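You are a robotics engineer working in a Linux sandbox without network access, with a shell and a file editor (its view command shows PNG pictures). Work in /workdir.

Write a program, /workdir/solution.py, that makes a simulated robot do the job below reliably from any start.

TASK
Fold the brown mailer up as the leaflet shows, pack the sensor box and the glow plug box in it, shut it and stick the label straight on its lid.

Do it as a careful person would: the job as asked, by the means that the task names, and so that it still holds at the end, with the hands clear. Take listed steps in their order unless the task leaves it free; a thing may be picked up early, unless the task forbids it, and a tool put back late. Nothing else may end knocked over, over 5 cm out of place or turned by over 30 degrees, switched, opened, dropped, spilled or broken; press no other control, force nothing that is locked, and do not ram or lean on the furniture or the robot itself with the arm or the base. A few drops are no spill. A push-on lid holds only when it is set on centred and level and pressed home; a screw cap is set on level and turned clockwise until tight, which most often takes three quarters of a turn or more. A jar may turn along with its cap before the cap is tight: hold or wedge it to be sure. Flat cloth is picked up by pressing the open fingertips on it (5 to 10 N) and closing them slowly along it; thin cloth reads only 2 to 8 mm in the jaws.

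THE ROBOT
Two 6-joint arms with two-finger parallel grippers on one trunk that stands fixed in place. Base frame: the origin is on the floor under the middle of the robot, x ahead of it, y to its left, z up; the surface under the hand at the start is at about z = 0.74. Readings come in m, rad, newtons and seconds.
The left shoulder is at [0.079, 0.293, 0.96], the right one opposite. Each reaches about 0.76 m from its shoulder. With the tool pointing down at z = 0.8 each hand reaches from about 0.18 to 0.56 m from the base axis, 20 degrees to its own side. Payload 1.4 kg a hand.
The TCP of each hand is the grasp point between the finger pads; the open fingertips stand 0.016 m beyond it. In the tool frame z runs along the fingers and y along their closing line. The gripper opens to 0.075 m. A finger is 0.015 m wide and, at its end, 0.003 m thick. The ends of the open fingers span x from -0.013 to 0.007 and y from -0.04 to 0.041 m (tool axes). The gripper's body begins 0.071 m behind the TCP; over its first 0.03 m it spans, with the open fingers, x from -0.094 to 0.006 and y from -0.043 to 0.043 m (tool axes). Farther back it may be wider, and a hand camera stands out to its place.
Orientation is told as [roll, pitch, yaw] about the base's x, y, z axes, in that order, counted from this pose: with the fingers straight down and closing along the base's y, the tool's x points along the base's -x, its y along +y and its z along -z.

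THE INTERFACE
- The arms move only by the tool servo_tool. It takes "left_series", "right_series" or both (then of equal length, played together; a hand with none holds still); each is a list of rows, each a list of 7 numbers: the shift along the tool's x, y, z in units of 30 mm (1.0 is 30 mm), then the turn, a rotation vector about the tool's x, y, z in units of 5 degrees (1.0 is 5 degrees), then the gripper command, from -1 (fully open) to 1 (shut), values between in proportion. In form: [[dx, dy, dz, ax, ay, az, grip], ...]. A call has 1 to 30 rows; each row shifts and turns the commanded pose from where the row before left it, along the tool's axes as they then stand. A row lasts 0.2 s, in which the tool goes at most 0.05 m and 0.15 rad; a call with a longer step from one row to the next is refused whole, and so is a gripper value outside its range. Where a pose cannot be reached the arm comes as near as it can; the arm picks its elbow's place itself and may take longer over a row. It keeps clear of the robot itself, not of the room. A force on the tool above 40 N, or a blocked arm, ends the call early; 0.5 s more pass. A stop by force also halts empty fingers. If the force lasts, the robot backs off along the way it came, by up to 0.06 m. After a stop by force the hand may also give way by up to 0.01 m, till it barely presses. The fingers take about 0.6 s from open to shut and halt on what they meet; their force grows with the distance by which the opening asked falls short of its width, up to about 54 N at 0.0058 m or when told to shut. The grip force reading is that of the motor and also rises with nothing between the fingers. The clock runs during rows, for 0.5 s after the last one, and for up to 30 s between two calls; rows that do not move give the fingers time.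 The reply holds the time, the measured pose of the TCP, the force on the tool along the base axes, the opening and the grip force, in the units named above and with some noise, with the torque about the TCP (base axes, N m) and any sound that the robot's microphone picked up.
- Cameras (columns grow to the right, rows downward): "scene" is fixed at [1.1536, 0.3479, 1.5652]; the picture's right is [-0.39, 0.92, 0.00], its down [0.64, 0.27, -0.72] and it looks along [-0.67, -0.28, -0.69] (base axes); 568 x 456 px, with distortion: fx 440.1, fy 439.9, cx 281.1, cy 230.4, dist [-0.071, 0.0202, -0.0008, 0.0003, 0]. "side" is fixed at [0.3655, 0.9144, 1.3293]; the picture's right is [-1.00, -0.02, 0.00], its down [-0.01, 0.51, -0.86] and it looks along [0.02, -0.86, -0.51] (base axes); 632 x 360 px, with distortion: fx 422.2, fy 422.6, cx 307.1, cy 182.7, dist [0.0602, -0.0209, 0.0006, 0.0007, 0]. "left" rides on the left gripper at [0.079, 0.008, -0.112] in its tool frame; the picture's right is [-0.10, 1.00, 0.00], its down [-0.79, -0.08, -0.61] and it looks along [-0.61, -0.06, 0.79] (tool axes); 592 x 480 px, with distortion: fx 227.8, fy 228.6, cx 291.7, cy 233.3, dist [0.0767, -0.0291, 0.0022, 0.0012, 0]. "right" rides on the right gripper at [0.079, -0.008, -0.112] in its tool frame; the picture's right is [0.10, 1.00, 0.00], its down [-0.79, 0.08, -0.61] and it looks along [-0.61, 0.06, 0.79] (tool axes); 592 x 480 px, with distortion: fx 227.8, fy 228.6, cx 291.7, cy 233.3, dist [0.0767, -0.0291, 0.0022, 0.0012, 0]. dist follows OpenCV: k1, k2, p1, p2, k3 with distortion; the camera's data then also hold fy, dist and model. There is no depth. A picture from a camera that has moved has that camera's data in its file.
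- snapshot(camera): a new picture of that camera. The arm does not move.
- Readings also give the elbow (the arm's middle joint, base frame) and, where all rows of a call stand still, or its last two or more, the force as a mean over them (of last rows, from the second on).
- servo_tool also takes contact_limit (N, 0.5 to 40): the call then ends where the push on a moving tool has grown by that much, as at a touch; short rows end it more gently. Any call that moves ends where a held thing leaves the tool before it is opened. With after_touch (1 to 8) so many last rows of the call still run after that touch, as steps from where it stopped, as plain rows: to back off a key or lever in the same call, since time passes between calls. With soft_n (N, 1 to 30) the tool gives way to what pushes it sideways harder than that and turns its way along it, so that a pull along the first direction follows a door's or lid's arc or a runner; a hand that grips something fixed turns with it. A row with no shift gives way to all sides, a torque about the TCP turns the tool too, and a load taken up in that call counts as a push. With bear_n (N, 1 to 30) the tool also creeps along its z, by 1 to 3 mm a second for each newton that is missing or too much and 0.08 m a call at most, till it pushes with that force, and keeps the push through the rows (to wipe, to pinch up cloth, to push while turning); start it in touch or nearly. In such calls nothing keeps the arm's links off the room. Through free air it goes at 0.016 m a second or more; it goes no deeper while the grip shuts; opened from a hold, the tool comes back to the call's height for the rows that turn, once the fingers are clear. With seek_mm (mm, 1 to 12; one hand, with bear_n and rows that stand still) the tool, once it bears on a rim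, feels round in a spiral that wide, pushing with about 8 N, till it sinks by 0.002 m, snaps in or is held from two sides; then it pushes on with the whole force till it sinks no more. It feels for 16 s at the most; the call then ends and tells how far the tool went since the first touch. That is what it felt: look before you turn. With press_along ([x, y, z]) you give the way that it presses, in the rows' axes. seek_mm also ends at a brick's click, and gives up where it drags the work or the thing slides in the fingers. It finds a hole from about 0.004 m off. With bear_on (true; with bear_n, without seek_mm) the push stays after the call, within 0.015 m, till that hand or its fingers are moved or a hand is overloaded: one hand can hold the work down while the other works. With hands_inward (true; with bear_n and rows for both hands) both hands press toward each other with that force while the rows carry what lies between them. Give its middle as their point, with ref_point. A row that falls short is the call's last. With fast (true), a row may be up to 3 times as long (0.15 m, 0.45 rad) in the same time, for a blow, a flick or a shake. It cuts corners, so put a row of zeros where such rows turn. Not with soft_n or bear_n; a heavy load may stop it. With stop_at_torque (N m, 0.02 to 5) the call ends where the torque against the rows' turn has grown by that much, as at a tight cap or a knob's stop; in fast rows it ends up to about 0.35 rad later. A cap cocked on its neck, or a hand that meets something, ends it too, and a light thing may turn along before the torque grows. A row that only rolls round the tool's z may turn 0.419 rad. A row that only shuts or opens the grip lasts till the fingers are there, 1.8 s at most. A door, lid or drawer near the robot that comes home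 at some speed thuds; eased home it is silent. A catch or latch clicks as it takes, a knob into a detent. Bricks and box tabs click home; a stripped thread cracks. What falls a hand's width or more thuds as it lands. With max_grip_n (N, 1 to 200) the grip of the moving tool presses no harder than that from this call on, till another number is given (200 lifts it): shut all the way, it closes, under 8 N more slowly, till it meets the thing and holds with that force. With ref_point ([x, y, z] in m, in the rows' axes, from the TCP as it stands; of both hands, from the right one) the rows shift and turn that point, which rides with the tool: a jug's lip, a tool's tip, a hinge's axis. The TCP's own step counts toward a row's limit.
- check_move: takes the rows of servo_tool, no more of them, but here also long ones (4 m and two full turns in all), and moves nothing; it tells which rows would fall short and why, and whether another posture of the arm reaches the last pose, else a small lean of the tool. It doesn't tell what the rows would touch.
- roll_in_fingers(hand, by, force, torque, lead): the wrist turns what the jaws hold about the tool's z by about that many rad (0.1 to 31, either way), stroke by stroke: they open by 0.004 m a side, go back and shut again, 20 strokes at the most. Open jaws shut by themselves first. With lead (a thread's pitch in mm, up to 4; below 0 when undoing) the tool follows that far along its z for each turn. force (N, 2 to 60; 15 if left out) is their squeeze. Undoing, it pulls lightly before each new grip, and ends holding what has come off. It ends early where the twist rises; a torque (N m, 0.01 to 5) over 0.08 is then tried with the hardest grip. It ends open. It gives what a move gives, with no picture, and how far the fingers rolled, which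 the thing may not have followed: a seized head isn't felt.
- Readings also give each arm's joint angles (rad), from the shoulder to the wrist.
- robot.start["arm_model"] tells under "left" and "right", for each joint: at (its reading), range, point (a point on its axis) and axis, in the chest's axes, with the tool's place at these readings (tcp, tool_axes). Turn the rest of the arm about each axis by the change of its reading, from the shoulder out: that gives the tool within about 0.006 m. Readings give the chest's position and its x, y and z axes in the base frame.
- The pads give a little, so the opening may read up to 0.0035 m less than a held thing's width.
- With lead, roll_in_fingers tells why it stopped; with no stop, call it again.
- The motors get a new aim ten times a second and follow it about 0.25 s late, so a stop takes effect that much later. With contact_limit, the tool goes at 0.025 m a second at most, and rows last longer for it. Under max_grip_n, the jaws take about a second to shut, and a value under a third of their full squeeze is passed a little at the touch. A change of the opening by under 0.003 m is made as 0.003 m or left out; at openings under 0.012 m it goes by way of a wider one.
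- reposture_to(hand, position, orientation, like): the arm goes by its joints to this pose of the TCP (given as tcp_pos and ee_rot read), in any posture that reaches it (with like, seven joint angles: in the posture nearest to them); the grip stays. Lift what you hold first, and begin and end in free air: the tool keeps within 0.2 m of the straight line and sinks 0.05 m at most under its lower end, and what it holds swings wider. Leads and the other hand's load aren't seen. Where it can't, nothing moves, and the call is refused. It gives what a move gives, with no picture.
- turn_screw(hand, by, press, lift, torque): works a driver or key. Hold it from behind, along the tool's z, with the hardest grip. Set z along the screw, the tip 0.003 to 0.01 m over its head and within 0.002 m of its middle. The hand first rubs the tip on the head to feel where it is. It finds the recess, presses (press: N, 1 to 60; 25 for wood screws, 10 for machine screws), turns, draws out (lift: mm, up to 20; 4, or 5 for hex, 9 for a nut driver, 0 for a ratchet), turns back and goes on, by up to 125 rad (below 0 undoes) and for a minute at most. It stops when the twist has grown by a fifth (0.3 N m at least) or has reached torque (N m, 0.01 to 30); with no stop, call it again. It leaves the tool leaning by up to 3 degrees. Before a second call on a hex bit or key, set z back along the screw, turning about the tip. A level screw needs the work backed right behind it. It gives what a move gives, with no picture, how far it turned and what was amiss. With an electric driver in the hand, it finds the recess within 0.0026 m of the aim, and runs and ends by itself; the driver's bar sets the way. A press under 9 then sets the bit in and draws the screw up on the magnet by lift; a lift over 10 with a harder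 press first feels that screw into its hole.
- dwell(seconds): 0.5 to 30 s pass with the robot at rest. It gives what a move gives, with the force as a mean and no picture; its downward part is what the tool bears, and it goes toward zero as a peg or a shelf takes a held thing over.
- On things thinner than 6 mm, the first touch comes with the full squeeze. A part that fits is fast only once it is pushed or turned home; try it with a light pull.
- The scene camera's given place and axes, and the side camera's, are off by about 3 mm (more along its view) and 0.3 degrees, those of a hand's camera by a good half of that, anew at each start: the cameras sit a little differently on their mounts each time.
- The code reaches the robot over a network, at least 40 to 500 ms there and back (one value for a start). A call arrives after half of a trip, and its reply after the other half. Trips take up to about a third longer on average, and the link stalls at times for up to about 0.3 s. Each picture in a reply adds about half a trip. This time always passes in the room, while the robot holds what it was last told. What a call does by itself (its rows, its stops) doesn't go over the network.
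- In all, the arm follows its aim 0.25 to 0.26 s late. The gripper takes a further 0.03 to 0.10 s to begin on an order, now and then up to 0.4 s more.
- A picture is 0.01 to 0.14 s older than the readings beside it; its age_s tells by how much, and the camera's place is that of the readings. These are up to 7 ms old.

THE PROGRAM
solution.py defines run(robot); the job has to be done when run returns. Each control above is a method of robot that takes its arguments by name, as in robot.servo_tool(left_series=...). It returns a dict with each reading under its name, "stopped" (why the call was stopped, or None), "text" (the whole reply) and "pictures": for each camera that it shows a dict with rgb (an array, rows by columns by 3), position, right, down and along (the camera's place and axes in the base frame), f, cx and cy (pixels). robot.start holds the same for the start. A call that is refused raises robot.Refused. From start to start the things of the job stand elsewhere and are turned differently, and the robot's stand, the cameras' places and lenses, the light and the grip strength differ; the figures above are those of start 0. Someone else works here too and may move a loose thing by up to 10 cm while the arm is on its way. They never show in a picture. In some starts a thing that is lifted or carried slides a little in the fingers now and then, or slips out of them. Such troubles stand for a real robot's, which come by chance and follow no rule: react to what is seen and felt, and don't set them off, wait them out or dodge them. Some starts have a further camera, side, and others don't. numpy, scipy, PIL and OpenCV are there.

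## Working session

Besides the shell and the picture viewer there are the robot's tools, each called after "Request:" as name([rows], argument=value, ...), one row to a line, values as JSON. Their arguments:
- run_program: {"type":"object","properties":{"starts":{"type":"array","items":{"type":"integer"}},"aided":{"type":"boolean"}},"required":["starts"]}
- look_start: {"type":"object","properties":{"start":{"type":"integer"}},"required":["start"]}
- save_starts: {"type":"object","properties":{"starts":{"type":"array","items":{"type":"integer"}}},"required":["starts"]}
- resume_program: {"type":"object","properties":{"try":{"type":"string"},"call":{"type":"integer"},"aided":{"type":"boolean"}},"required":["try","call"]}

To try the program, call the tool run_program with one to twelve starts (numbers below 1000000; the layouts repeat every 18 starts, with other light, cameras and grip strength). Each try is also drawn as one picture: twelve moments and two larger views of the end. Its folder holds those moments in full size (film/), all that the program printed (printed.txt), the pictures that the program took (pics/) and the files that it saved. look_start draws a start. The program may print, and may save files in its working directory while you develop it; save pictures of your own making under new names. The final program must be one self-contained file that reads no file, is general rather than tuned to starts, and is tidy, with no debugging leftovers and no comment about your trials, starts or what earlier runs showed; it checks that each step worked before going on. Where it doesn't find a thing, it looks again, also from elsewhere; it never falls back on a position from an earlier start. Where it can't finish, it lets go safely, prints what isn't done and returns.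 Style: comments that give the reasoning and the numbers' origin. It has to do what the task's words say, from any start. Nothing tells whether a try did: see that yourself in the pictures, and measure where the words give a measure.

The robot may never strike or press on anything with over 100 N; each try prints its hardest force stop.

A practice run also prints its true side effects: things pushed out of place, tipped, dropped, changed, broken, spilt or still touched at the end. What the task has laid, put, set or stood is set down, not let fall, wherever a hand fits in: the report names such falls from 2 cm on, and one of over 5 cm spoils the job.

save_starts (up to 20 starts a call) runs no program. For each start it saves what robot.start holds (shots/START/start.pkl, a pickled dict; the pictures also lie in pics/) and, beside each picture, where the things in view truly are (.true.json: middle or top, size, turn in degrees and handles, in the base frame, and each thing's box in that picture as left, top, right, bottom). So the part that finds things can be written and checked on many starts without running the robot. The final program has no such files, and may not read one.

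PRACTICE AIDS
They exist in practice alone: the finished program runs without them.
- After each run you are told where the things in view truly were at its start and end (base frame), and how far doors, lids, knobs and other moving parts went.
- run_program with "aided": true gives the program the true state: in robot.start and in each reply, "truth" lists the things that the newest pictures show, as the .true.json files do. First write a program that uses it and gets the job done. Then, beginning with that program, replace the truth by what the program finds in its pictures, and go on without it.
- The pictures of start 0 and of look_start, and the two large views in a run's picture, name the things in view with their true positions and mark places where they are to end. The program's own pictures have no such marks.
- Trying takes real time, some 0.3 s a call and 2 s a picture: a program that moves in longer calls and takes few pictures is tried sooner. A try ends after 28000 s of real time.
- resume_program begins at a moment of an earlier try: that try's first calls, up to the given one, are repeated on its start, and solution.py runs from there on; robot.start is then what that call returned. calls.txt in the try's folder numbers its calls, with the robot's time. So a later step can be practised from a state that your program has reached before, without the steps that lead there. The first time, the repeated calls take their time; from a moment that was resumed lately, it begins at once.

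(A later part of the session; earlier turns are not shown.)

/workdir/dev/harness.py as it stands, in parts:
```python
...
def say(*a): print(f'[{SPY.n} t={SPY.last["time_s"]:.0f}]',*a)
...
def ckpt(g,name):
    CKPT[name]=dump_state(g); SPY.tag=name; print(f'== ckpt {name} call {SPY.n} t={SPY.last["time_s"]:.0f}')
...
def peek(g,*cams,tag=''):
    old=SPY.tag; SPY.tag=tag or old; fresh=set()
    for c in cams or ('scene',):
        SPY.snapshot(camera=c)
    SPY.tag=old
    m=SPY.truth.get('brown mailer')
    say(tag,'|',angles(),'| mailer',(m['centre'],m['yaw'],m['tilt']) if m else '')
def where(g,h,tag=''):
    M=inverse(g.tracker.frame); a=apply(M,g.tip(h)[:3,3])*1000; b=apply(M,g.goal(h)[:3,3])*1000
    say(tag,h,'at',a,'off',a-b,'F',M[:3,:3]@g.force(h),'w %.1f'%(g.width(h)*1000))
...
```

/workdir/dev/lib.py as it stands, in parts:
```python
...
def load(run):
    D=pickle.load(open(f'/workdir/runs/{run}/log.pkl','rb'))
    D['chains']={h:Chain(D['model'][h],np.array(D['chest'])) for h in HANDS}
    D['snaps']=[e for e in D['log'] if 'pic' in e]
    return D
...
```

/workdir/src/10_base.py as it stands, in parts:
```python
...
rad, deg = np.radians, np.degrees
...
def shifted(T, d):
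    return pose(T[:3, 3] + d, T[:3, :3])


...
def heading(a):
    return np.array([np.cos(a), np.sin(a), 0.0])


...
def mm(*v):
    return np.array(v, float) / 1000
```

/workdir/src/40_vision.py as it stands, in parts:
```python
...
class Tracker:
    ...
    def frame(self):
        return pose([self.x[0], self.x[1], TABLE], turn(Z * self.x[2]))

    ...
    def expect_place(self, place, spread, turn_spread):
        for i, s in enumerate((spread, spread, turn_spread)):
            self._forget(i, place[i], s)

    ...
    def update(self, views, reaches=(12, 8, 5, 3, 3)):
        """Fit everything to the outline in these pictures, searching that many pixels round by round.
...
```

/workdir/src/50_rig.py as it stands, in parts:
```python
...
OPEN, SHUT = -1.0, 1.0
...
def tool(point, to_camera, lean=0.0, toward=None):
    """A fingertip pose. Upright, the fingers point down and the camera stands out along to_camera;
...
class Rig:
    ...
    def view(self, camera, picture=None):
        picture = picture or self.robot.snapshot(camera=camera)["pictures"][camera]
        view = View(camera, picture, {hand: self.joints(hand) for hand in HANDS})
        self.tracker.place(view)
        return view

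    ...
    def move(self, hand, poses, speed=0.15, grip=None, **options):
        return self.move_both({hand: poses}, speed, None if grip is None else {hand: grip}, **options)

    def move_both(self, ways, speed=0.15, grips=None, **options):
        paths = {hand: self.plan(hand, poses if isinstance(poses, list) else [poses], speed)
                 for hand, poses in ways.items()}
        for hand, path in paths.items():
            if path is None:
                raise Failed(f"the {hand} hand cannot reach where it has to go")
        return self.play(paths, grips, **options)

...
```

```bash
cd /workdir && cat src/30_mailer.py src/50_rig.py dev/harness.py dev/build.py dev/e2.py dev/e3.py
```

```text
# ------------------------------------------------------------------ the mailer's shape
# Measured on rectified pictures of the flat blank, in mm. The mailer's frame has its origin under
# the middle of the floor panel, x along the front wall to the right and y toward the lid.

CARD = 0.0028                      # thickness
SIDE_X, TOP_X, INNER_X, END_X = 93.4, 160.2, 167.1, 231.5   # creases and end of a side wall
EAR_X, EAR_END, WING_X = 90.0, 139.5, 82.0
WALL_Y, LID_Y, TUCK_Y, TUCK_END, FRONT_END = 54.0, 121.0, 225.2, 286.0, 120.3


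def _panels():
    """name: (parent, point on the crease, crease axis, outline)."""
    def whole(half):
        return half + [(-x, y) for x, y in half[::-1]]

    corner = [(57 + 20 * np.cos(a), 265.8 + 20 * np.sin(a)) for a in rad([0, 22, 45, 68, 90])]
    ear = [(EAR_X, 58), (EAR_END, 59), (EAR_END, 102), (116, 117), (EAR_X, 118)]
    panels = {
        "floor": (None, (0, 0), X, whole([(SIDE_X, -WALL_Y), (SIDE_X, WALL_Y)])),
        "front": ("floor", (0, -WALL_Y), -X,
                  whole([(0.1, -109.5), (8, -112.5), (11, -FRONT_END), (EAR_X, -FRONT_END), (EAR_X, -WALL_Y)])),
        "back": ("floor", (0, WALL_Y), X, whole([(EAR_X, WALL_Y), (EAR_X, LID_Y)])),
        "lid": ("back", (0, LID_Y), X, whole([(WING_X, LID_Y), (WING_X, TUCK_Y)])),
        "tuck": ("lid", (0, TUCK_Y), X, whole([(77, TUCK_Y)] + corner)),
    }
    sided = {
        "front ear": ("front", EAR_X, [(x, -y) for x, y in ear]),
        "back ear": ("back", EAR_X, ear),
        "wing": ("lid", WING_X, [(WING_X, 123.5), (95, 125.5), (105, 131), (120, 143.6), (EAR_END, 167.5),
                                 (EAR_END, 198), (WING_X, 219.3)]),
        "outer": ("floor", SIDE_X, [(SIDE_X, -55.2), (TOP_X, -55.2), (TOP_X, 55.2), (SIDE_X, 55.2)]),
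        "top": ("outer", TOP_X, [(TOP_X, -51.5), (INNER_X, -51.3), (INNER_X, 51.3), (TOP_X, 51.5)]),
        "inner": ("top", INNER_X, [(INNER_X, -51.3), (END_X, -48), (END_X, 48), (INNER_X, 51.3)]),
    }
    for side, s in (("left", -1), ("right", 1)):
        for name, (parent, x, outline) in sided.items():
            parent = parent if parent in panels else f"{side} {parent}"
            panels[f"{side} {name}"] = (parent, (s * x, 0), -s * Y, [(s * a, b) for a, b in outline])
    return {name: (parent, mm(*point, CARD * 500), axis, np.array(outline) / 1000)
            for name, (parent, point, axis, outline) in panels.items()}


PANELS = _panels()
NAMES = list(PANELS)
CREASES = NAMES[1:]
SIDE = {"left": -1, "right": 1}    # sign of x in the mailer's frame


def _rim(step=0.006):
    """Points along every panel's outline: panel number, place and outward normal, all unfolded."""
    owner, place, normal = [], [], []
    for k, name in enumerate(NAMES):
        outline = PANELS[name][3]
        way = np.sign(cv2.contourArea(outline.astype(np.float32), oriented=True))
        for a, b in zip(outline, np.roll(outline, -1, 0)):
            n = int(round(np.linalg.norm(b - a) / step))
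            for t in (np.arange(n) + 0.5) / max(n, 1):
                owner.append(k)
                place.append([*(a + t * (b - a)), CARD / 2])
                normal.append(way * unit([b[1] - a[1], a[0] - b[0], 0]))
    return np.array(owner), np.array(place), np.array(normal)


RIM_OWNER, RIM_PLACE, RIM_NORMAL = _rim()


def panel_poses(state):
    """Where each panel's unfolded coordinates lie. state: x, y, yaw, then the creases' angles."""
    poses = {"floor": pose([state[0], state[1], TABLE], turn(Z * state[2]))}
    for name, angle in zip(CREASES, state[3:]):
        parent, point, axis, _ = PANELS[name]
        poses[name] = poses[parent] @ about(point, axis * angle)
    return poses


def fine_outline(name, step=0.02):
    """A panel's outline with enough points to bend with a lens's distortion."""
    outline = PANELS[name][3]
    return np.vstack([np.linspace(a, b, int(np.linalg.norm(b - a) / step) + 1, endpoint=False)
                      for a, b in zip(outline, np.roll(outline, -1, 0))])


OUTLINES = {name: fine_outline(name) for name in NAMES}


# ------------------------------------------------------------------ moving the arms

OPEN, SHUT = -1.0, 1.0
FULL_OPENING = 0.075
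ROWS_PER_CALL, ROW_TIME = 30, 0.2
# Friction keeps each joint this far behind its aim (rad), so the aim is led by as much.
LAG = np.array([0.003, 0.012, 0.010, 0.006, 0.006, 0.006])
# N m per rad between a joint and its aim, from pressing on the table and reading the force.
STIFFNESS = np.array([80.0, 80.0, 80.0, 10.0, 10.0, 10.0])


def opening(width):
    """The grip command for an opening."""
    return 1 - 2 * width / FULL_OPENING


def tool(point, to_camera, lean=0.0, toward=None):
    """A fingertip pose. Upright, the fingers point down and the camera stands out along to_camera;
    from there the wrist is leant by `lean` degrees toward the level direction `toward`."""
    x = unit([to_camera[0], to_camera[1], 0])
    R = np.array([x, np.cross(-Z, x), -Z]).T
    if lean:
        R = turn(rad(lean) * np.cross(Z, unit(x if toward is None else toward))) @ R
    return pose(point, R)


class Arm:
    """What is known of one arm's command; the rows of servo_tool are steps from the last one."""

    def __init__(self, chain, joints):
        self.chain = chain
        self.grip = OPEN
        self.restart(joints)

    def restart(self, joints):
        self.q = joints.copy()              # where the joints are meant to be
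        self.push = np.zeros(3)             # the force that the fingertips are meant to put on the work
        self.lead = np.zeros(6)             # against friction
        self.trim = np.zeros(6)             # against what is left, learnt from the readings
        self.aim = self.chain.tip(joints)   # the pose that the robot has been given

    @property
    def knot(self):
        return np.r_[self.q, self.push]

    def row(self, knot, grip):
        """The row that leads to a knot of a path: six joint positions and a force."""
        q, self.push = knot[:6], knot[6:]
        self.lead = np.clip(self.lead + 2 * (q - self.q), -LAG, LAG)
        self.q, self.grip = q, grip
        wind_up = self.chain.jacobian(q)[1][:3].T @ self.push / STIFFNESS
        aim = self.chain.tip(np.clip(q + self.lead + self.trim + wind_up, *(self.chain.range + [0.004, -0.004]).T))
        step = TIP @ inverse(self.aim) @ aim @ inverse(TIP)
        self.aim = aim
        return [*(step[:3, 3] / 0.03).tolist(), *(deg(turn_of(step[:3, :3])) / 5).tolist(), float(grip)]


class Rig:
    """The robot, moved in true base-frame poses of the fingertips."""

    def __init__(self, robot):
        self.robot, self.reading = robot, robot.start
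        chest = np.array(self.reading["chest position"])
        self.chains = {hand: Chain(self.reading["arm_model"][hand], chest) for hand in HANDS}
        self.arms = {hand: Arm(self.chains[hand], self.joints(hand)) for hand in HANDS}
        self.tracker = Tracker(self.chains)
        self.fixed_cameras = [c for c in ("scene", "side") if c in robot.start["pictures"]]

    def joints(self, hand):
        return np.array(self.reading[hand + "_joint angles"])[JOINTS]

    def width(self, hand):
        return self.reading[hand + "_gripper_width"]

    def force(self, hand):
        return np.array(self.reading[hand + "_contact_force"])

    def tip(self, hand):
        """Where the fingertips are."""
        return self.chains[hand].tip(self.joints(hand), self.tracker[hand])

    def goal(self, hand):
        """Where they were last sent."""
        return self.chains[hand].tip(self.arms[hand].q, self.tracker[hand])

    def view(self, camera, picture=None):
        picture = picture or self.robot.snapshot(camera=camera)["pictures"][camera]
        view = View(camera, picture, {hand: self.joints(hand) for hand in HANDS})
        self.tracker.place(view)
        return view

    def plan(self, hand, poses, speed, q=None):
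        """Knots, a row apart, along straight lines through the poses; None if out of reach.

        A pose may come as (pose, force): the fingertips then push with that force there.
        """
        chain, error = self.chains[hand], self.tracker[hand]
        q, pushed = (self.arms[hand].q, self.arms[hand].push) if q is None else (q, np.zeros(3))
        last, path = chain.tip(q, error), []
        for T in poses:
            T, push = T if isinstance(T, tuple) else (T, np.zeros(3))
            distance, angle = gap(last, T)
            distance = max(distance, np.linalg.norm(push - pushed) / 700)   # the arm gives about 700 N/m
            n = int(np.ceil(max(distance / (speed * ROW_TIME), angle / min(0.11, speed * ROW_TIME * 8), 1e-3) - 1e-6))
            for i in range(1, n + 1):
                q, miss = chain.solve(between(last, T, i / n), q, error)
                if miss > 0.003:
                    return None
                path.append(np.r_[q, pushed + (push - pushed) * i / n])
            last, pushed = T, push
        return path

    def play(self, paths, grips=None, **options):
        """Runs joint paths of one or both arms together; the shorter one is stretched."""
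        count, grips = max(len(path) for path in paths.values()), grips or {}
        for hand, path in paths.items():
            knots = np.vstack([self.arms[hand].knot, path])
            at = np.linspace(0, len(path), count + 1)[1:]
            paths[hand] = np.array([np.interp(at, np.arange(len(knots)), column) for column in knots.T]).T
        for first in range(0, count, ROWS_PER_CALL):
            series = {hand + "_series": [self.arms[hand].row(knot, grips.get(hand, self.arms[hand].grip))
                                         for knot in path[first:first + ROWS_PER_CALL]]
                      for hand, path in paths.items()}
            self.reading = self.robot.servo_tool(**series, **options)
            short = [hand for hand in paths if any(key.startswith(hand + " hand out of reach") for key in self.reading)]
            if self.reading["stopped"] or short:
                # The robot has dropped the old command and goes on from where the arm stands.
                for hand in paths if self.reading["stopped"] else short:
                    self.arms[hand].restart(self.joints(hand))
                return False
        return True

    def move(self, hand, poses, speed=0.15, grip=None, **options):
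        return self.move_both({hand: poses}, speed, None if grip is None else {hand: grip}, **options)

    def move_both(self, ways, speed=0.15, grips=None, **options):
        paths = {hand: self.plan(hand, poses if isinstance(poses, list) else [poses], speed)
                 for hand, poses in ways.items()}
        for hand, path in paths.items():
            if path is None:
                raise Failed(f"the {hand} hand cannot reach where it has to go")
        return self.play(paths, grips, **options)

    def set_grip(self, hand, grip, **options):
        self.play({hand: [self.arms[hand].knot]}, {hand: grip}, **options)

    def settle(self, hand, tolerance=0.0015, tries=3):
        """In free air: corrects the command until the readings show the hand where it was sent."""
        arm = self.arms[hand]
        for _ in range(tries):
            distance, angle = gap(self.tip(hand), self.goal(hand))
            if distance < tolerance and angle < 0.02:
                break
            goal, now = arm.q, self.joints(hand)
            arm.trim += 0.7 * (goal - now) * (np.abs(arm.lead) > 0.9 * LAG)
            arm.q = now
            self.play({hand: [np.r_[goal, arm.push]]})

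# ================= DEV HARNESS =================
import pickle, base64, traceback, zlib
np.set_printoptions(precision=1,suppress=True,linewidth=200)
class Spy:
    def __init__(s,robot):
        s.r=robot; s.start=robot.start; s.n=0; s.log=[]; s.truth={}; s.last=robot.start; s.rig=None; s.tag=''
        s.note(robot.start)
    def note(s,r):
        for t in r.get('truth') or []: s.truth[t['name']]=t
    def __getattr__(s,name):
        f=getattr(s.r,name)
        def call(**kw):
            s.n+=1
            r=f(**kw)
            e=dict(n=s.n,name=name,kw=kw,tag=s.tag,r={k:v for k,v in r.items() if k not in('pictures','text','truth')})
            if name=='snapshot':
                c=kw['camera']; p=dict(r['pictures'][c]); p['rgb']=cv2.imencode('.png',np.asarray(p['rgb']))[1].tobytes(); e['pic']=p; e['truth']=r.get('truth'); s.note(r)
                e['q']={h:np.array(s.last[h+'_joint angles'])[JOINTS] for h in HANDS}; e['w']={h:s.last[h+'_gripper_width'] for h in HANDS}
            elif 'time_s' in r:
                s.last=r
                x=[f'{k}: {v}' for k,v in r.items() if k not in s.start and 'allow' not in k and 'mean force' not in k and k not in('truth','pictures')]
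                if r['stopped'] or x: print(f'   [{s.n}] !!',r['stopped'] or '',*x)
            if s.rig is not None:
                e['x']=s.rig.tracker.x.copy(); e['qd']={h:s.rig.arms[h].q.copy() for h in HANDS}; e['lead']={h:s.rig.arms[h].lead.copy() for h in HANDS}; e['trim']={h:s.rig.arms[h].trim.copy() for h in HANDS}
                if name=='snapshot': e['cov']=s.rig.tracker.cov.astype('f8').copy()
            s.log.append(e)
            return r
        return call
SPY=None; CKPT={}
def say(*a): print(f'[{SPY.n} t={SPY.last["time_s"]:.0f}]',*a)
def dump_state(g):
    d={k:v for k,v in g.__dict__.items() if k not in('robot','chains','arms','tracker','reading','fixed_cameras')}
    return dict(n=SPY.n,x=g.tracker.x.copy(),cov=g.tracker.cov.copy(),arms={h:{k:(v.copy() if hasattr(v,'copy') else v) for k,v in a.__dict__.items() if k!='chain'} for h,a in g.arms.items()},
                model=SPY.model,chest=SPY.chest,cams=g.fixed_cameras,extra=pickle.loads(pickle.dumps(d)),reading={k:v for k,v in SPY.last.items() if k not in('pictures','truth')},truth=dict(SPY.truth))
def ckpt(g,name):
    CKPT[name]=dump_state(g); SPY.tag=name; print(f'== ckpt {name} call {SPY.n} t={SPY.last["time_s"]:.0f}')
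def angles(*keys):
    return ' '.join(f"{n[13:]}={t['now']:.0f}" for n,t in SPY.truth.items() if 'now' in t and (abs(t['now'])>0.6 or keys) and (not keys or any(k in n for k in keys)))
def peek(g,*cams,tag=''):
    old=SPY.tag; SPY.tag=tag or old; fresh=set()
    for c in cams or ('scene',):
        SPY.snapshot(camera=c)
    SPY.tag=old
    m=SPY.truth.get('brown mailer')
    say(tag,'|',angles(),'| mailer',(m['centre'],m['yaw'],m['tilt']) if m else '')
def where(g,h,tag=''):
    M=inverse(g.tracker.frame); a=apply(M,g.tip(h)[:3,3])*1000; b=apply(M,g.goal(h)[:3,3])*1000
    say(tag,h,'at',a,'off',a-b,'F',M[:3,:3]@g.force(h),'w %.1f'%(g.width(h)*1000))
def run(robot):
    global SPY
    SPY=Spy(robot)
    st=pickle.loads(zlib.decompress(base64.b64decode(RESUME))) if RESUME else None
    if st:
        SPY.start=dict(st['reading']); SPY.start.update(arm_model=st['model'],pictures={c:None for c in st['cams']}); SPY.start['chest position']=st['chest']; SPY.n=st['n']; SPY.last=SPY.start; SPY.truth=st['truth']
    SPY.model=SPY.start['arm_model']; SPY.chest=SPY.start['chest position']
    g=make(SPY); SPY.rig=g
    if st:
        g.tracker.x=st['x']; g.tracker.cov=st['cov']; g.__dict__.update(st['extra'])
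        for h in HANDS: g.arms[h].__dict__.update(st['arms'][h])
    try: experiment(g)
    except Exception: traceback.print_exc(limit=-4)
    ckpt(g,'end')
    pickle.dump(dict(log=SPY.log,ckpt=CKPT,model=SPY.model,chest=SPY.chest,start=None if st else robot.start),open('log.pkl','wb'))
def make(robot): return (Job if 'Job' in globals() else Rig)(robot)
import sys,glob,pickle,base64,zlib
# build.py exp.py [run ckpt]   |  build.py final
src=''.join(open(f).read() for f in sorted(glob.glob('/workdir/src/*.py')))
if sys.argv[1]!='final':
    res=''
    if len(sys.argv)>2:
        st=pickle.load(open(f'/workdir/runs/{sys.argv[2]}/log.pkl','rb'))['ckpt'][sys.argv[3]]
        res=base64.b64encode(zlib.compress(pickle.dumps(st))).decode(); print('resume',sys.argv[2],'call',st['n'])
    src+=open('/workdir/dev/harness.py').read()+open(sys.argv[1]).read()+f'\nRESUME={res!r}\n'
compile(src,'solution.py','exec')
open('/workdir/solution.py','w').write(src)
def calibrate(g):
    tr=g.tracker; S=g.robot.start['pictures']
    v=g.view('scene',S['scene']); pl,sc=find_blank([v],tr); tr.expect_place(pl,0.01,0.05); tr.update([v])
    for h in HANDS: say(h,tr.update([g.view(h,S[h])],(30,20,12,8,5,3,3)))
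    c=apply(tr.frame,[0,0.04,0]); 
    for h in HANDS:
        o='right' if h=='left' else 'left'; s=-SIDE[h]
        g.move(o,tool([0.3,-s*0.36,0.93],-X),grip=SHUT)
        for d,a,lean,tw in [((0,0.04,0.15),180,0,0),((0.02,0.04,0.11),130,30,130),((0.0,0.05,0.12),80,20,160),((0.04,0.02,0.12),130,30,60),((-0.03,0.04,0.11),220,30,120),((-0.02,0.03,0.10),170,20,170)]:
            g.move(h,tool(c+np.array(d)*[1,s,1],heading(s*rad(a)),lean,heading(s*rad(tw))),speed=0.2,grip=SHUT); where(g,h)
            x0=g.tip(h); f=tr.update([g.view(h)]); say('fit %.2f'%f,(g.tip(h)[:3,3]-x0[:3,3])*1000)
    g.move(h,tool([0.3,s*0.36,0.93],-X))
    say(tr.x[:2]*1000,deg(tr.x[2]))
def experiment(g):
    calibrate(g); ckpt(g,'cal')
    # pictures of the right gripper from the left camera
    for a in (90,180,0+25,135):
        g.move('right',tool([0.36,-0.12,0.84],heading(rad(-a-90)) if a<170 else heading(rad(-180+90))),grip=SHUT)
        g.move('left',tool([0.36,0.04,0.90],-X,55,Y),grip=OPEN)
        peek(g,'left')
    g.set_grip('right',OPEN); peek(g,'left')
    g.move_both({'left':tool([0.3,0.25,0.9],-X),'right':tool([0.3,-0.3,0.9],-X)},grips={'left':SHUT,'right':SHUT})
    M=g.tracker.frame
    for lean in (0,35):
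        T=tool(apply(M,mm(-130,0,20)),heading(rad(140)),lean); g.move('left',T); where(g,'left'); g.settle('left'); where(g,'left','settled')
        for z in (10,5,0,-5,-10,-15,-20,20):
            g.move('left',tool(apply(M,mm(-130,0,z)),heading(rad(140)),lean),speed=0.04); where(g,'left',f'z{z}')
def experiment(g):
    M=g.tracker.frame
    def W(x,y,z,cam,lean=0,to=None): return M@tool(mm(x,y,z),heading(rad(cam)),lean,None if to is None else heading(rad(to)))
    def F(*f): return M[:3,:3]@np.array(f,float)
    g.move('right',[W(55,30,40,0,25)],grip=opening(0.04)); g.move('right',[W(55,30,3,0,25),(W(55,30,3,0,25),F(0,0,-10))],speed=0.06); where(g,'right')
    x=-40; o=(180,10,-90)
    g.move('left',[W(x,-135,40,*o)],grip=SHUT); g.move('left',[W(x,-135,0,*o),(W(x,-135,0,*o),F(0,0,-2))],speed=0.05); where(g,'left')
    g.move('left',[(W(x,-123.5,0,*o),F(0,1,-2)),(W(x,-123.5,0,*o),F(0,4,-1.5))],speed=0.03); where(g,'left'); peek(g,'left','scene')
    ckpt(g,'edge')
    def arc(a,r=69.5,f=3):
        a=rad(a); return (W(x,-54-r*np.cos(a),r*np.sin(a),*o),F(0,f*np.cos(a),-f*np.sin(a)*0.5))
    for a0,a1 in((0,15),(15,30),(30,50)):
        g.move('left',[arc(a) for a in np.linspace(a0,a1,5)[1:]],speed=0.03); where(g,'left'); peek(g,'left','scene')
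    g.move('left',[W(x,-90,45,*o),W(x,-62,45,*o)],speed=0.03); where(g,'left'); peek(g,'left','scene')
    ckpt(g,'up')
    g.move('left',[W(x,-125,45,*o)],speed=0.05); where(g,'left'); peek(g,'left','scene')
    g.robot.dwell(seconds=10); peek(g,'scene')
```

```bash
cd /workdir && cat src/40_vision.py dev/lib.py dev/show.py
```

```text
# ------------------------------------------------------------------ pictures

class View:
    """One picture, its lens, and the camera's pose (read at first, then corrected)."""

    def __init__(self, camera, picture, joints):
        self.camera, self.joints = camera, joints
        self.rgb = np.asarray(picture["rgb"])
        self.height, self.width = self.rgb.shape[:2]
        self.focal = np.array([picture["f"], picture.get("fy", picture["f"])])
        self.centre = np.array([picture["cx"], picture["cy"]])
        self.dist = np.array(picture.get("dist", np.zeros(5)), float)
        axes = np.array([picture[k] for k in ("right", "down", "along")], float).T
        self.read = pose(picture["position"], Rotation.from_matrix(axes).as_matrix())
        self.pose = self.read
        self.jitter = np.zeros(6)
        # Logarithms turn the light's strength and a camera's colour cast into plain offsets.
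        logs = np.log(self.rgb.astype(np.float32) + 6)
        self.warmth = cv2.GaussianBlur(logs[..., 0] - logs[..., 2], (0, 0), 0.7)
        self.light = cv2.GaussianBlur(logs.mean(-1), (0, 0), 0.6)

    @property
    def eye(self):
        return self.pose[:3, 3]

    def project(self, P):
        """Pixels of base-frame points; those far outside the view land far outside the picture."""
        c = (np.asarray(P, float) - self.eye) @ self.pose[:3, :3]
        xy = c[..., :2] / np.maximum(c[..., 2:], 1e-3)
        x, y = xy[..., 0], xy[..., 1]
        r2 = x * x + y * y
        near = np.minimum(r2, 3.0)      # the distortion polynomial holds only inside the picture
        k1, k2, p1, p2, k3 = self.dist
        radial = 1 + near * (k1 + near * (k2 + near * k3))
        fade = near / np.maximum(r2, 1e-12)
        u = x * radial + fade * (2 * p1 * x * y + p2 * (r2 + 2 * x * x))
        v = y * radial + fade * (2 * p2 * x * y + p1 * (r2 + 2 * y * y))
        return np.clip(np.stack([u, v], -1) * self.focal + self.centre, -2e4, 2e4)

    def rays(self, uv):
        """Base-frame directions through pixels."""
        K = np.array([[self.focal[0], 0, self.centre[0]], [0, self.focal[1], self.centre[1]], [0, 0, 1]])
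        xy = cv2.undistortPoints(np.asarray(uv, float).reshape(-1, 1, 2), K, self.dist)[:, 0]
        return unit(np.c_[xy, np.ones(len(xy))] @ self.pose[:3, :3].T)

    def on_level(self, uv, z):
        """Where the rays through pixels meet the level z."""
        d = self.rays(uv)
        return self.eye + d * ((z - self.eye[2]) / np.minimum(d[:, 2], -1e-6))[:, None]

    def holds(self, uv, border=3):
        return ((uv[..., 0] > border) & (uv[..., 0] < self.width - 1 - border)
                & (uv[..., 1] > border) & (uv[..., 1] < self.height - 1 - border))

    @staticmethod
    def sample(image, uv, order=1):
        return map_coordinates(image, [uv[..., 1], uv[..., 0]], order=order, mode="nearest")

    def fill(self, mask, P, value=1):
        cv2.fillPoly(mask, [np.round(self.project(P) * 8).astype(np.int32)], value, shift=3)


def hidden_by_panels(poses, eye, P, owner):
    """Which of the points P lie behind a panel other than their own."""
    hidden = np.zeros(len(P), bool)
    for k, name in enumerate(NAMES):
        back = inverse(poses[name])
        e, p = apply(back, eye), apply(back, P)
        rise = p[:, 2] - e[2]
        t = (CARD / 2 - e[2]) / np.where(np.abs(rise) < 1e-9, 1e-9, rise)
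        ahead = (owner != k) & (t > 0) & ((1 - t) * np.linalg.norm(p - e, axis=1) > 0.004)
        hit = (e + t[:, None] * (p - e))[:, :2]
        a = PANELS[name][3]
        b = np.roll(a, -1, 0)
        spans = (a[:, 1] > hit[:, 1:]) != (b[:, 1] > hit[:, 1:])
        cross = a[:, 0] + (hit[:, 1:] - a[:, 1]) * (b[:, 0] - a[:, 0]) / np.where(b[:, 1] == a[:, 1], 1, b[:, 1] - a[:, 1])
        hidden |= ahead & ((spans & (hit[:, :1] < cross)).sum(1) % 2 == 1)
    return hidden


def mailer_mask(view, poses):
    mask = np.zeros((view.height, view.width), np.uint8)
    for name in NAMES:
        for z in (0, CARD):
            view.fill(mask, apply(poses[name], np.c_[OUTLINES[name], np.full(len(OUTLINES[name]), z)]))
    return cv2.morphologyEx(mask, cv2.MORPH_CLOSE, np.ones((3, 3), np.uint8))


def silhouette(view, poses):
    """Points of the model that lie on its outline in this picture, with their outward pixel directions."""
    frames = np.array([poses[name] for name in NAMES])[RIM_OWNER]
    P = np.einsum("nij,nj->ni", frames[:, :3, :3], RIM_PLACE) + frames[:, :3, 3]
    N = np.einsum("nij,nj->ni", frames[:, :3, :3], RIM_NORMAL)
    up = frames[:, :3, 2]
    uv = view.project(P)
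    along = view.project(P + 1e-4 * np.cross(up, N)) - uv
    n = unit(np.c_[along[:, 1], -along[:, 0]])
    n *= np.sign(((view.project(P + 1e-4 * N) - uv) * n).sum(1))[:, None]
    # Of the card's two faces, the one that stands farther out draws the outline.
    P = P + up * (CARD / 2) * np.sign(((view.project(P + 1e-4 * up) - uv) * n).sum(1))[:, None]
    uv = view.project(P)
    mask = mailer_mask(view, poses)
    free = view.holds(uv, 5)
    for d in (2.0, 4.0):
        free &= view.sample(mask, uv + d * n, 0) == 0
    return P[free], n[free], RIM_OWNER[free]


def find_edges(view, P, n, reach, blocked):
    """Pixel offsets along n to where brown card ends, and which of them were found."""
    steps = np.arange(-reach - 3, reach + 3.01, 0.5)
    line = view.project(P)[:, None] + steps[None, :, None] * n[:, None]
    warmth, light = view.sample(view.warmth, line), view.sample(view.light, line)
    usable = view.holds(line, 1) & (view.sample(blocked, line, 0) == 0)
    # Card is about 0.45 warmer than the table; the dark gripper and the shadowed floor give no edge.
    drop = (warmth[:, :-6] - warmth[:, 6:]) * usable[:, :-6] * usable[:, 6:]
    drop *= (light[:, 6:] > np.log(55)) & (light[:, :-6] > np.log(28))
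    steps = steps[3:-3]
    best = np.clip(np.argmax(drop * (1 - 0.35 * np.abs(steps) / reach), 1), 3, len(steps) - 4)
    rows, window = np.arange(len(P))[:, None], best[:, None] + np.arange(-3, 4)
    peak = drop[rows[:, 0], best]
    weight = np.maximum(drop[rows, window] - 0.5 * peak[:, None], 1e-6)
    seen = usable[:, len(usable[0]) // 2] if len(P) else np.zeros(0, bool)
    return (weight * steps[window]).sum(1) / weight.sum(1), peak > 0.17, seen


ANCESTRY = np.zeros((len(NAMES), len(CREASES)), bool)
for _k, _name in enumerate(NAMES):
    while _name != "floor":
        ANCESTRY[_k, CREASES.index(_name)] = True
        _name = PANELS[_name][0]


def twist_pose(T, twist):
    """T shifted by twist[:3] and turned in place by twist[3:]."""
    return pose(T[:3, 3] + twist[:3], turn(twist[3:]) @ T[:3, :3])


class Tracker:
    """One Kalman filter for the mailer, both arms' errors and the fixed cameras' errors.

    The mailer's outline is known, so each picture of it both finds the mailer and
    calibrates the camera that took it, and with a hand camera the arm.
    """

    def __init__(self, chains):
        self.chains = chains
        spreads = {"mailer": np.r_[0.1, 0.1, 1.0, np.full(len(CREASES), 1e-3)]}
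        spreads.update({hand: ARM_SPREAD for hand in HANDS})
        spreads.update({camera: np.r_[[0.004] * 3, [rad(0.3)] * 3] for camera in ("scene", "side")})
        ends = np.cumsum([len(s) for s in spreads.values()])
        self.part = {key: slice(end - len(s), end) for (key, s), end in zip(spreads.items(), ends)}
        self.x = np.zeros(ends[-1])
        self.cov = np.diag(np.concatenate(list(spreads.values())) ** 2)

    def __getitem__(self, key):
        return self.x[self.part[key]]

    @property
    def frame(self):
        return pose([self.x[0], self.x[1], TABLE], turn(Z * self.x[2]))

    def angle(self, crease):
        return deg(self.x[3 + CREASES.index(crease)])

    def doubt(self, crease):
        i = 3 + CREASES.index(crease)
        return deg(np.sqrt(self.cov[i, i]))

    def _forget(self, i, value, spread):
        self.x[i] = value
        self.cov[i, :] = self.cov[:, i] = 0
        self.cov[i, i] = spread ** 2

    def expect(self, crease, angle, spread):
        """Start afresh on a crease that has been worked on (degrees)."""
        self._forget(3 + CREASES.index(crease), rad(angle), rad(spread))

    def expect_place(self, place, spread, turn_spread):
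        for i, s in enumerate((spread, spread, turn_spread)):
            self._forget(i, place[i], s)

    def loosen(self, spread, turn_spread):
        """The mailer may have slid by about this much."""
        self.cov[:3, :3] += np.diag([spread, spread, turn_spread]) ** 2

    def camera_pose(self, view, error=None):
        error = self[view.camera] if error is None else error
        if view.camera not in HANDS:
            return twist_pose(view.read, error)
        chain, q = self.chains[view.camera], view.joints[view.camera]
        seat = inverse(chain.tip(q)) @ view.read
        return chain.tip(q, error) @ twist_pose(seat, np.r_[error[19:22], error[16:19]])

    def place(self, view):
        view.pose = twist_pose(self.camera_pose(view), view.jitter)

    def _camera_slope(self, view):
        """How the camera's pose changes with each of its error terms."""
        error = self[view.camera]
        T = self.camera_pose(view)
        moved = [self.camera_pose(view, error + 1e-5 * e) for e in np.eye(len(error))]
        return np.array([np.r_[M[:3, 3] - T[:3, 3], turn_of(M[:3, :3] @ T[:3, :3].T)] for M in moved]).T / 1e-5

    def robot_mask(self, view):
        """Pixels that the arms may cover, drawn as rows of discs along their links."""
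        mask = np.zeros((view.height, view.width), np.uint8)
        for hand in HANDS:
            if hand == view.camera:
                continue
            chain, q = self.chains[hand], view.joints[hand]
            points, T = chain.links(q)[1], chain.tip(q, self[hand])
            wrist, palm = apply(T, [-0.044, 0, -0.17]), apply(T, [-0.044, 0, -0.10])
            rods = [(points[0], points[2], 0.055), (points[2], points[3], 0.055), (points[3], points[4], 0.05),
                    (points[4], wrist, 0.045), (wrist, palm, 0.045)]
            for a, b, radius in rods:
                P = np.linspace(a, b, 12)
                depth = (P - view.eye) @ view.pose[:3, 2]
                for uv, d in zip(view.project(P), depth):
                    if d > 0.05 and view.holds(uv, -150):
                        cv2.circle(mask, tuple(uv.astype(int)), int(view.focal[0] * radius / d), 1, -1)
        return mask

    def _slopes(self, view, poses, P, n, owner):
        """Change of each point's pixel along n with the mailer's state and with the camera's pose."""
        uv = view.project(P)
        g = np.stack([((view.project(P + 1e-5 * e) - uv) * n).sum(1) for e in (X, Y, Z)], 1) / 1e-5
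        moment = np.cross(P, g)
        columns = [g[:, 0], g[:, 1], (moment - np.cross(poses["floor"][:3, 3], g))[:, 2]]
        for i, name in enumerate(CREASES):
            point, axis = apply(poses[name], PANELS[name][1]), poses[name][:3, :3] @ PANELS[name][2]
            columns.append((moment - np.cross(point, g)) @ axis * ANCESTRY[owner, i])
        return np.array(columns).T, -np.c_[g, moment - np.cross(view.eye, g)]

    def update(self, views, reaches=(12, 8, 5, 3, 3)):
        """Fit everything to the outline in these pictures, searching that many pixels round by round.

        Returns the share of the expected outline that was found in place.
        """
        prior, information = self.x.copy(), np.linalg.inv(self.cov)
        slope = [self._camera_slope(view) for view in views]
        blocked = []
        for view in views:
            self.place(view)
            blocked.append(self.robot_mask(view))
        # Play in the joints leaves each hand picture about 0.6 mm and 0.1 degrees off the arm's model.
        play = {True: np.r_[[0.0006] * 3, [rad(0.1)] * 3], False: np.r_[[0.0002] * 3, [rad(0.02)] * 3]}
        size, count = len(self.x), len(views)
        for reach in reaches:
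            poses, found = panel_poses(self["mailer"]), []
            for view, mask in zip(views, blocked):
                self.place(view)
                P, n, owner = silhouette(view, poses)
                offset, good, seen = find_edges(view, P, n, reach, mask)
                by_mailer, by_camera = self._slopes(view, poses, P, n, owner)
                J = np.zeros((len(P), size + 6 * count))
                J[:, self.part["mailer"]] = by_mailer
                J[:, self.part[view.camera]] = by_camera @ slope[len(found)]
                J[:, size + 6 * len(found):][:, :6] = by_camera
                found.append((J, offset, good, seen, owner))
            J, offset, good, seen, owner = (np.concatenate(part) for part in zip(*found))
            known = np.diag(np.r_[np.zeros(size), np.concatenate([play[v.camera in HANDS] for v in views]) ** -2.0])
            known[:size, :size] = information
            away = np.r_[self.x - prior, np.concatenate([view.jitter for view in views])]
            step, rest = np.zeros(len(away)), offset
            for _ in range(4):
                # Neighbouring points share their errors, so each counts as 1.2 px, not its true 0.3 px.
                weight = good / (1 + (rest / max(0.7, reach / 4)) ** 2) / max(1.2, reach / 3) ** 2
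                normal = (J.T * weight) @ J + known
                step = np.linalg.solve(normal, (J.T * weight) @ offset - known @ away)
                rest = offset - J @ step
            self.x += step[:size]
            for view, jitter in zip(views, step[size:].reshape(-1, 6)):
                view.jitter = view.jitter + jitter
        self.cov = np.linalg.inv(normal)[:size, :size]
        for view in views:
            self.place(view)
        return (good & (np.abs(rest) < 1.5)).sum() / max(1, (good | seen).sum())


def find_blank(views, tracker):
    """Rough x, y and yaw of the flat blank: its outline is slid and turned over a map of brown."""
    cell, cells = 0.005, 260
    origin = np.array([-0.15, -0.65])
    grid = np.stack(np.meshgrid(*[origin[i] + cell * np.arange(cells) for i in (0, 1)]), -1)
    level = np.dstack([grid, np.full(grid.shape[:2], TABLE + CARD)])
    votes = np.zeros(grid.shape[:2], np.float32)
    for view in views:
        tracker.place(view)
        uv = view.project(level)
        light, warmth = view.sample(view.light, uv), view.sample(view.warmth, uv)
        usable = view.holds(uv) & (view.sample(tracker.robot_mask(view), uv, 0) == 0)
        table = usable & (light > np.percentile(light[usable], 75))
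        extra = warmth - np.median(warmth[table])
        votes += usable * (light > np.median(light[table]) - 1.1) * np.clip((extra - 0.22) / 0.1, -1, 1)
    best, half = (-np.inf,), 62
    for yaw in rad(np.arange(-180, 180, 3)):
        shape = np.zeros((2 * half + 1,) * 2, np.uint8)
        for name in NAMES:
            corners = PANELS[name][3] @ turn(Z * yaw)[:2, :2].T / cell + half
            cv2.fillPoly(shape, [np.round(corners * 8).astype(np.int32)], 1, shift=3)
        pattern = 2.0 * shape - cv2.dilate(shape, np.ones((9, 9), np.uint8))
        score = cv2.matchTemplate(votes, pattern.astype(np.float32), cv2.TM_CCORR)
        row, column = np.unravel_index(np.argmax(score), score.shape)
        best = max(best, (score[row, column] / shape.sum(), *(origin + cell * (np.array([column, row]) + half)), yaw))
    return np.array(best[1:]), best[0]
import glob, pickle, sys, json, os
sys.path.insert(0,'/workdir/tmp')
for _f in sorted(glob.glob('/workdir/src/*.py')): exec(compile(open(_f).read(),_f,'exec'))
np.set_printoptions(precision=2,suppress=True,linewidth=200)
def draw(view,state,sc=1):
    im=cv2.resize(view.rgb[:,:,::-1],None,fx=sc,fy=sc,interpolation=cv2.INTER_CUBIC); poses=panel_poses(state)
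    frames = np.array([poses[name] for name in NAMES])[RIM_OWNER]
    P = np.einsum("nij,nj->ni", frames[:, :3, :3], RIM_PLACE) + frames[:, :3, 3]
    hid=hidden_by_panels(poses,view.eye,P,RIM_OWNER)
    for uv in view.project(P[~hid]): cv2.circle(im,tuple((((uv+0.5)*sc-0.5)*8).astype(int)),4,(255,0,0),-1,cv2.LINE_AA,3)
    return im
def grid(ims,cols,out='/workdir/tmp/a.png'):
    H=max(i.shape[0] for i in ims);W=max(i.shape[1] for i in ims)
    ims=[cv2.copyMakeBorder(np.ascontiguousarray(i),0,H-i.shape[0],0,W-i.shape[1],0) for i in ims]
    while len(ims)%cols: ims.append(np.zeros_like(ims[0]))
    cv2.imwrite(out,np.vstack([np.hstack(ims[i:i+cols]) for i in range(0,len(ims),cols)]))
def load(run):
    D=pickle.load(open(f'/workdir/runs/{run}/log.pkl','rb'))
    D['chains']={h:Chain(D['model'][h],np.array(D['chest'])) for h in HANDS}
    D['snaps']=[e for e in D['log'] if 'pic' in e]
    return D
def getview(D,e):
    p=dict(e['pic']); p['rgb']=cv2.imdecode(np.frombuffer(p['rgb'],np.uint8),1)
    v=View(e['kw']['camera'],p,e['q']); tr=Tracker(D['chains']); tr.x=e['x'].copy(); tr.cov=e['cov'].copy(); tr.place(v); v.widths=e['w']
    return v,tr
import sys; sys.path.insert(0,'/workdir/dev')
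from lib import *
# show.py run cols size [first last] [cams]   -> crops about the mailer for fixed cameras
D=load(sys.argv[1]); cols=int(sys.argv[2]); size=int(sys.argv[3]); lo=int(sys.argv[4]) if len(sys.argv)>4 else 0; hi=int(sys.argv[5]) if len(sys.argv)>5 else 1e9
cams=sys.argv[6].split(',') if len(sys.argv)>6 else None; span=float(sys.argv[7]) if len(sys.argv)>7 else 0.2
ims=[]
for e in D['snaps']:
    if not lo<=e['n']<=hi or (cams and cams!=['all'] and e['kw']['camera'] not in cams): continue
    v,tr=getview(D,e); im=v.rgb[:,:,::-1]
    if v.camera not in HANDS:
        c=np.r_[tr.x[:2],0.79]; uv=v.project(c); r=span*v.focal[0]/np.linalg.norm(c-v.eye); s=size/(2*r)
        im=cv2.warpAffine(im,np.array([[s,0,size/2-s*uv[0]],[0,s,size*0.4-s*uv[1]]]),(size,int(size*0.8)),flags=cv2.INTER_CUBIC)
    else: im=cv2.resize(im[::-1,::-1],(size,int(size*0.8)),interpolation=cv2.INTER_AREA)
    im=im.copy(); cv2.putText(im,f"{e['n']} {v.camera} {e['tag']}",(3,14),0,0.5,(0,0,255),2); ims.append(im)
print(len(ims)); grid(ims,cols)
```

View /workdir/start0/pics/000_scene.png

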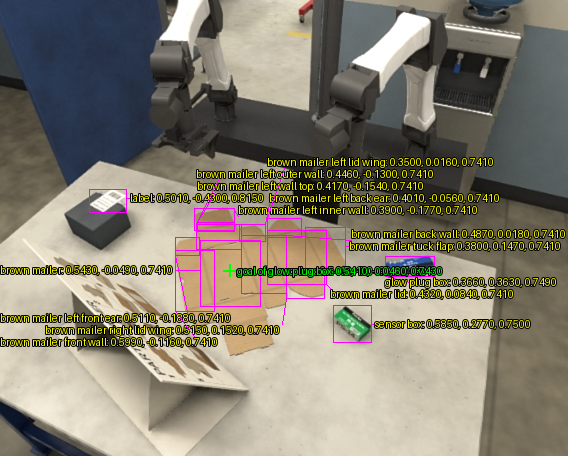

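```bash
cd /workdir && cat dev/e4.py; cat tmp/truth.py; ls runs runs/008_start5 runs/008_start5/film shots/5; python3 -c "
import json
print(json.dumps(json.load(open('shots/5/pics/000_scene.true.json')))[:2500])" 
```

```text
import re
def experiment(g):
    rng=np.random.default_rng(0); out=[]
    def rows(h,poses):
        a=g.arms[h].aim; R=[]
        for T in poses:
            st=TIP@inverse(a)@T@inverse(TIP); a=T
            R.append([*(st[:3,3]/0.03).tolist(),*(deg(turn_of(st[:3,:3]))/5).tolist(),1.0])
        return R
    def rnd(h,p):
        s=-SIDE[h]
        return tool(p,heading(s*rad(rng.uniform(30,240))),rng.uniform(0,50),heading(s*rad(rng.uniform(0,200))))
    def feas(h,ps):
        q=g.arms[h].q; Q=[]
        for T in ps:
            q,m=g.chains[h].solve(T,q)
            if m>1e-3 or g.chains[h].margin(q)<0.03: return None
            Q.append(q)
        return Q
    for k in range(12):
        h,o=('left','right') if k%2 else ('right','left'); s=-SIDE[h]
        g.move(h,tool([0.36,s*0.3,0.88],-X))
        while True:
            T=rnd(o,[rng.uniform(0.36,0.42),0,0.82])
            if feas(o,[T]) and g.plan(o,[T],0.2): break
        g.move(o,T,0.2,grip=SHUT); n=0
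        while n<25:
            T2=rnd(h,T[:3,3]+rng.uniform(-0.05,0.05,3)); P=[shifted(T2,Y*s*d) for d in np.linspace(0.22,-0.02,30)]; Q=feas(h,P)
            if Q is None: continue
            r=g.robot.check_move(**{h+'_series':rows(h,P)}); n+=1
            out.append((h,Q,o,g.joints(o),r['text']))
    pickle.dump(out,open('probe.pkl','wb'))
import json, os, numpy as np
def truth(i):
    T={}
    for f in os.listdir(f'shots/{i}/pics'):
        if f.endswith('true.json'):
            for t in json.load(open(f'shots/{i}/pics/'+f))['things']: T[t['name']]=t
    return T
if __name__=='__main__':
    from collections import defaultdict
    D=defaultdict(list)
    for i in range(18):
        T=truth(i); m=T['brown mailer']; a=np.radians(m['yaw']); R=np.array([[np.cos(a),-np.sin(a),0],[np.sin(a),np.cos(a),0],[0,0,1]]); c=np.array(m['centre'])
        for n,t in T.items():
            if 'moves' in t:
                D[n].append(np.r_[R.T@(np.array(t['centre'])-c),R.T@(np.array(t['pivot'])-c),R.T@np.array(t['axis']), R.T@(np.array(t.get('handles',[t['centre']])[0])-c)])
    np.set_printoptions(precision=4,suppress=True,linewidth=200)
    for n,v in sorted(D.items()):
        v=np.array(v); m=v.mean(0); print(f'{n[13:]:20s}',len(v),'c',m[:2]*1000,'piv',m[3:5]*1000,'ax',m[6:8].round(1),'h',m[9:11]*1000, v.std(0)[:5].max().round(4))
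runs:
002_start16
003_start16
004_start16
004_start4
005_start5
006_start5
007_start5
008_start5

runs/008_start5:
calls.txt
film
film.png
log.pkl
printed.txt
probe.pkl
solution.py

runs/008_start5/film:
00_46s.png
01_56s.png
02_72s.png
03_84s.png
04_94s.png
05_107s.png
06_129s.png
07_145s.png
08_164s.png
09_183s.png
10_218s.png
11_232s.png

shots/5:
pics
start.pkl
{"time_s": 0.0, "things": [{"name": "brown mailer", "centre": [0.344, 0.004, 0.741], "size": [0.186, 0.108, 0.003], "yaw": -88.0, "tilt": 0, "foot_top_z": [0.74, 0.743], "box": [220, 181, 286, 251]}, {"name": "sensor box", "centre": [0.43, 0.476, 0.75], "size": [0.075, 0.042, 0.021], "yaw": -87.0, "tilt": 0, "foot_top_z": [0.74, 0.761], "box": [253, 75, 274, 97]}, {"name": "brown mailer inside", "top": [0.348, 0.004, 0.743], "size": [0.142, 0.081], "yaw": -88.0}, {"name": "glow plug box", "centre": [0.455, 0.292, 0.749], "size": [0.115, 0.03, 0.019], "yaw": 173.0, "tilt": 0, "foot_top_z": [0.74, 0.759], "box": [259, 118, 307, 132]}, {"name": "label", "centre": [0.396, -0.409, 0.815], "size": [0.056, 0.08, 0.0], "yaw": -106.0, "tilt": 0, "foot_top_z": [0.815, 0.816], "box": [288, 352, 346, 394]}, {"name": "brown mailer left inner wall", "centre": [0.337, 0.204, 0.741], "handles": [[0.337, 0.229, 0.741]], "moves": "turns", "axis": [1.0, 0.03, 0.0], "pivot": [0.338, 0.171, 0.741], "now": 0.0, "shut_open": [90.0, 0.0], "box": [222, 144, 263, 165]}, {"name": "brown mailer left wall top", "centre": [0.338, 0.168, 0.741], "moves": "turns", "axis": [1.0, 0.03, 0.0], "pivot": [0.339, 0.164, 0.741], "now": 0.0, "shut_open": [90.0, 0.0], "box": [218, 160, 263, 168]}, {"name": "brown mailer front wall", "centre": [0.257, 0.001, 0.741], "moves": "turns", "axis": [-0.03, 1.0, 0.0], "pivot": [0.29, 0.002, 0.741], "now": 0.0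, "shut_open": [90.0, 0.0], "box": [189, 188, 230, 255]}, {"name": "brown mailer right front ear", "centre": [0.261, -0.113, 0.741], "handles": [[0.266, -0.131, 0.741]], "moves": "turns", "axis": [-1.0, -0.03, 0.0], "pivot": [0.258, -0.089, 0.741], "now": -0.0, "shut_open": [90.0, 0.0], "box": [196, 250, 232, 274]}, {"name": "brown mailer left outer wall", "centre": [0.34, 0.131, 0.741], "moves": "turns", "axis": [1.0, 0.03, 0.0], "pivot": [0.341, 0.097, 0.741], "now": -0.0, "shut_open": [90.0, 0.0], "box": [217, 162, 269, 187]}, {"name": "brown mailer right outer wall", "centre": [0.348, -0.123, 0.741], "moves": "turns", "axis": [-1.0, -0.03, 0.0], "pivot": [0.347, -0.089, 0.741], "now": -0.0, "shut_open": [90.0, 0.0], "box": [230, 243, 293, 279]}, {"name": "brown mailer left front ear", "centre": [0.254, 0.115, 0.741], "handles": [[0.257, 0.133, 0.741]], "moves": "turns", "axis": [1.0, 0.03, 0.0], "pivot": [0.253, 0.091, 0.741], "now": -0.0, "shut_open": [90.0, 0.0], "box": [190, 173, 219, 192]}, {"name": "brown mailer left back ear", "centre": [0.42
```

```bash
cd /workdir && cat > dev/e5.py <<'EOF'
def experiment(g):
    tr=g.tracker
    def W(x,y,z,cam,lean=0,to=None): return tr.frame@tool(mm(x,y,z),heading(rad(cam)),lean,None if to is None else heading(rad(to)))
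    def F(*f): return tr.frame[:3,:3]@np.array(f,float)
    # drag outward by 60 mm
    L,R=W(-65,20,3,-90,15,180),W(65,20,3,-90,15,0)
    g.move_both({'left':shifted(L,0.04*Z),'right':shifted(R,0.04*Z)},grips={'left':SHUT,'right':SHUT})
    p=-6*Z
    g.move_both({'left':[L,(L,p)],'right':[R,(R,p)]},speed=0.06); where(g,'left'); where(g,'right')
    d=np.array([0.06,0,0])
    g.move_both({'left':[(shifted(L,d),p)],'right':[(shifted(R,d),p)]},speed=0.06); where(g,'left'); where(g,'right')
    g.move_both({'left':[shifted(L,d),shifted(L,d+0.1*Z+0.08*Y)],'right':[shifted(R,d),shifted(R,d+0.1*Z-0.08*Y)]},speed=0.1)
    tr.expect_place(tr.x[:3]+[0.055,0,0],0.01,0.05)
    say(tr.update([g.view('left'),g.view('right')],(30,20,12,8,5,3,3)),tr.x[:2]*1000,deg(tr.x[2])); peek(g,'scene')
    ckpt(g,'dragged')
    H=W(65,0,3,-90,30,0)
    g.move('right',[shifted(H,0.04*Z)]); g.move('right',[H,(H,-10*Z)],speed=0.06); where(g,'right')
    x=-40; o=(180,10,-90)
    g.move('left',[W(x,-135,40,*o)],grip=SHUT); g.move('left',[W(x,-135,0,*o),(W(x,-135,0,*o),F(0,0,-2))],speed=0.05); where(g,'left')
    g.move('left',[(W(x,-123.5,0,*o),F(0,1,-2)),(W(x,-123.5,0,*o),F(0,4,-1.5))],speed=0.03); where(g,'left'); peek(g,'left','scene')
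    ckpt(g,'edge')
    def arc(a,r=69.5,f=3):
        a=rad(a); return (W(x,-54-r*np.cos(a),r*np.sin(a),*o),F(0,f*np.cos(a),-f*np.sin(a)*0.5))
    for a0,a1 in((0,15),(15,30),(30,50)):
        g.move('left',[arc(a) for a in np.linspace(a0,a1,5)[1:]],speed=0.03); where(g,'left'); peek(g,'left','scene')
    g.move('left',[W(x,-90,45,*o),W(x,-62,45,*o)],speed=0.03); where(g,'left'); peek(g,'left','scene')
    ckpt(g,'up')
    g.move('left',[W(x,-125,45,*o)],speed=0.05); where(g,'left'); peek(g,'left','scene')
    g.robot.dwell(seconds=10); peek(g,'scene')
EOF
python3 dev/build.py dev/e5.py 005_start5 cal
```

```text
resume 005_start5 call 27
```

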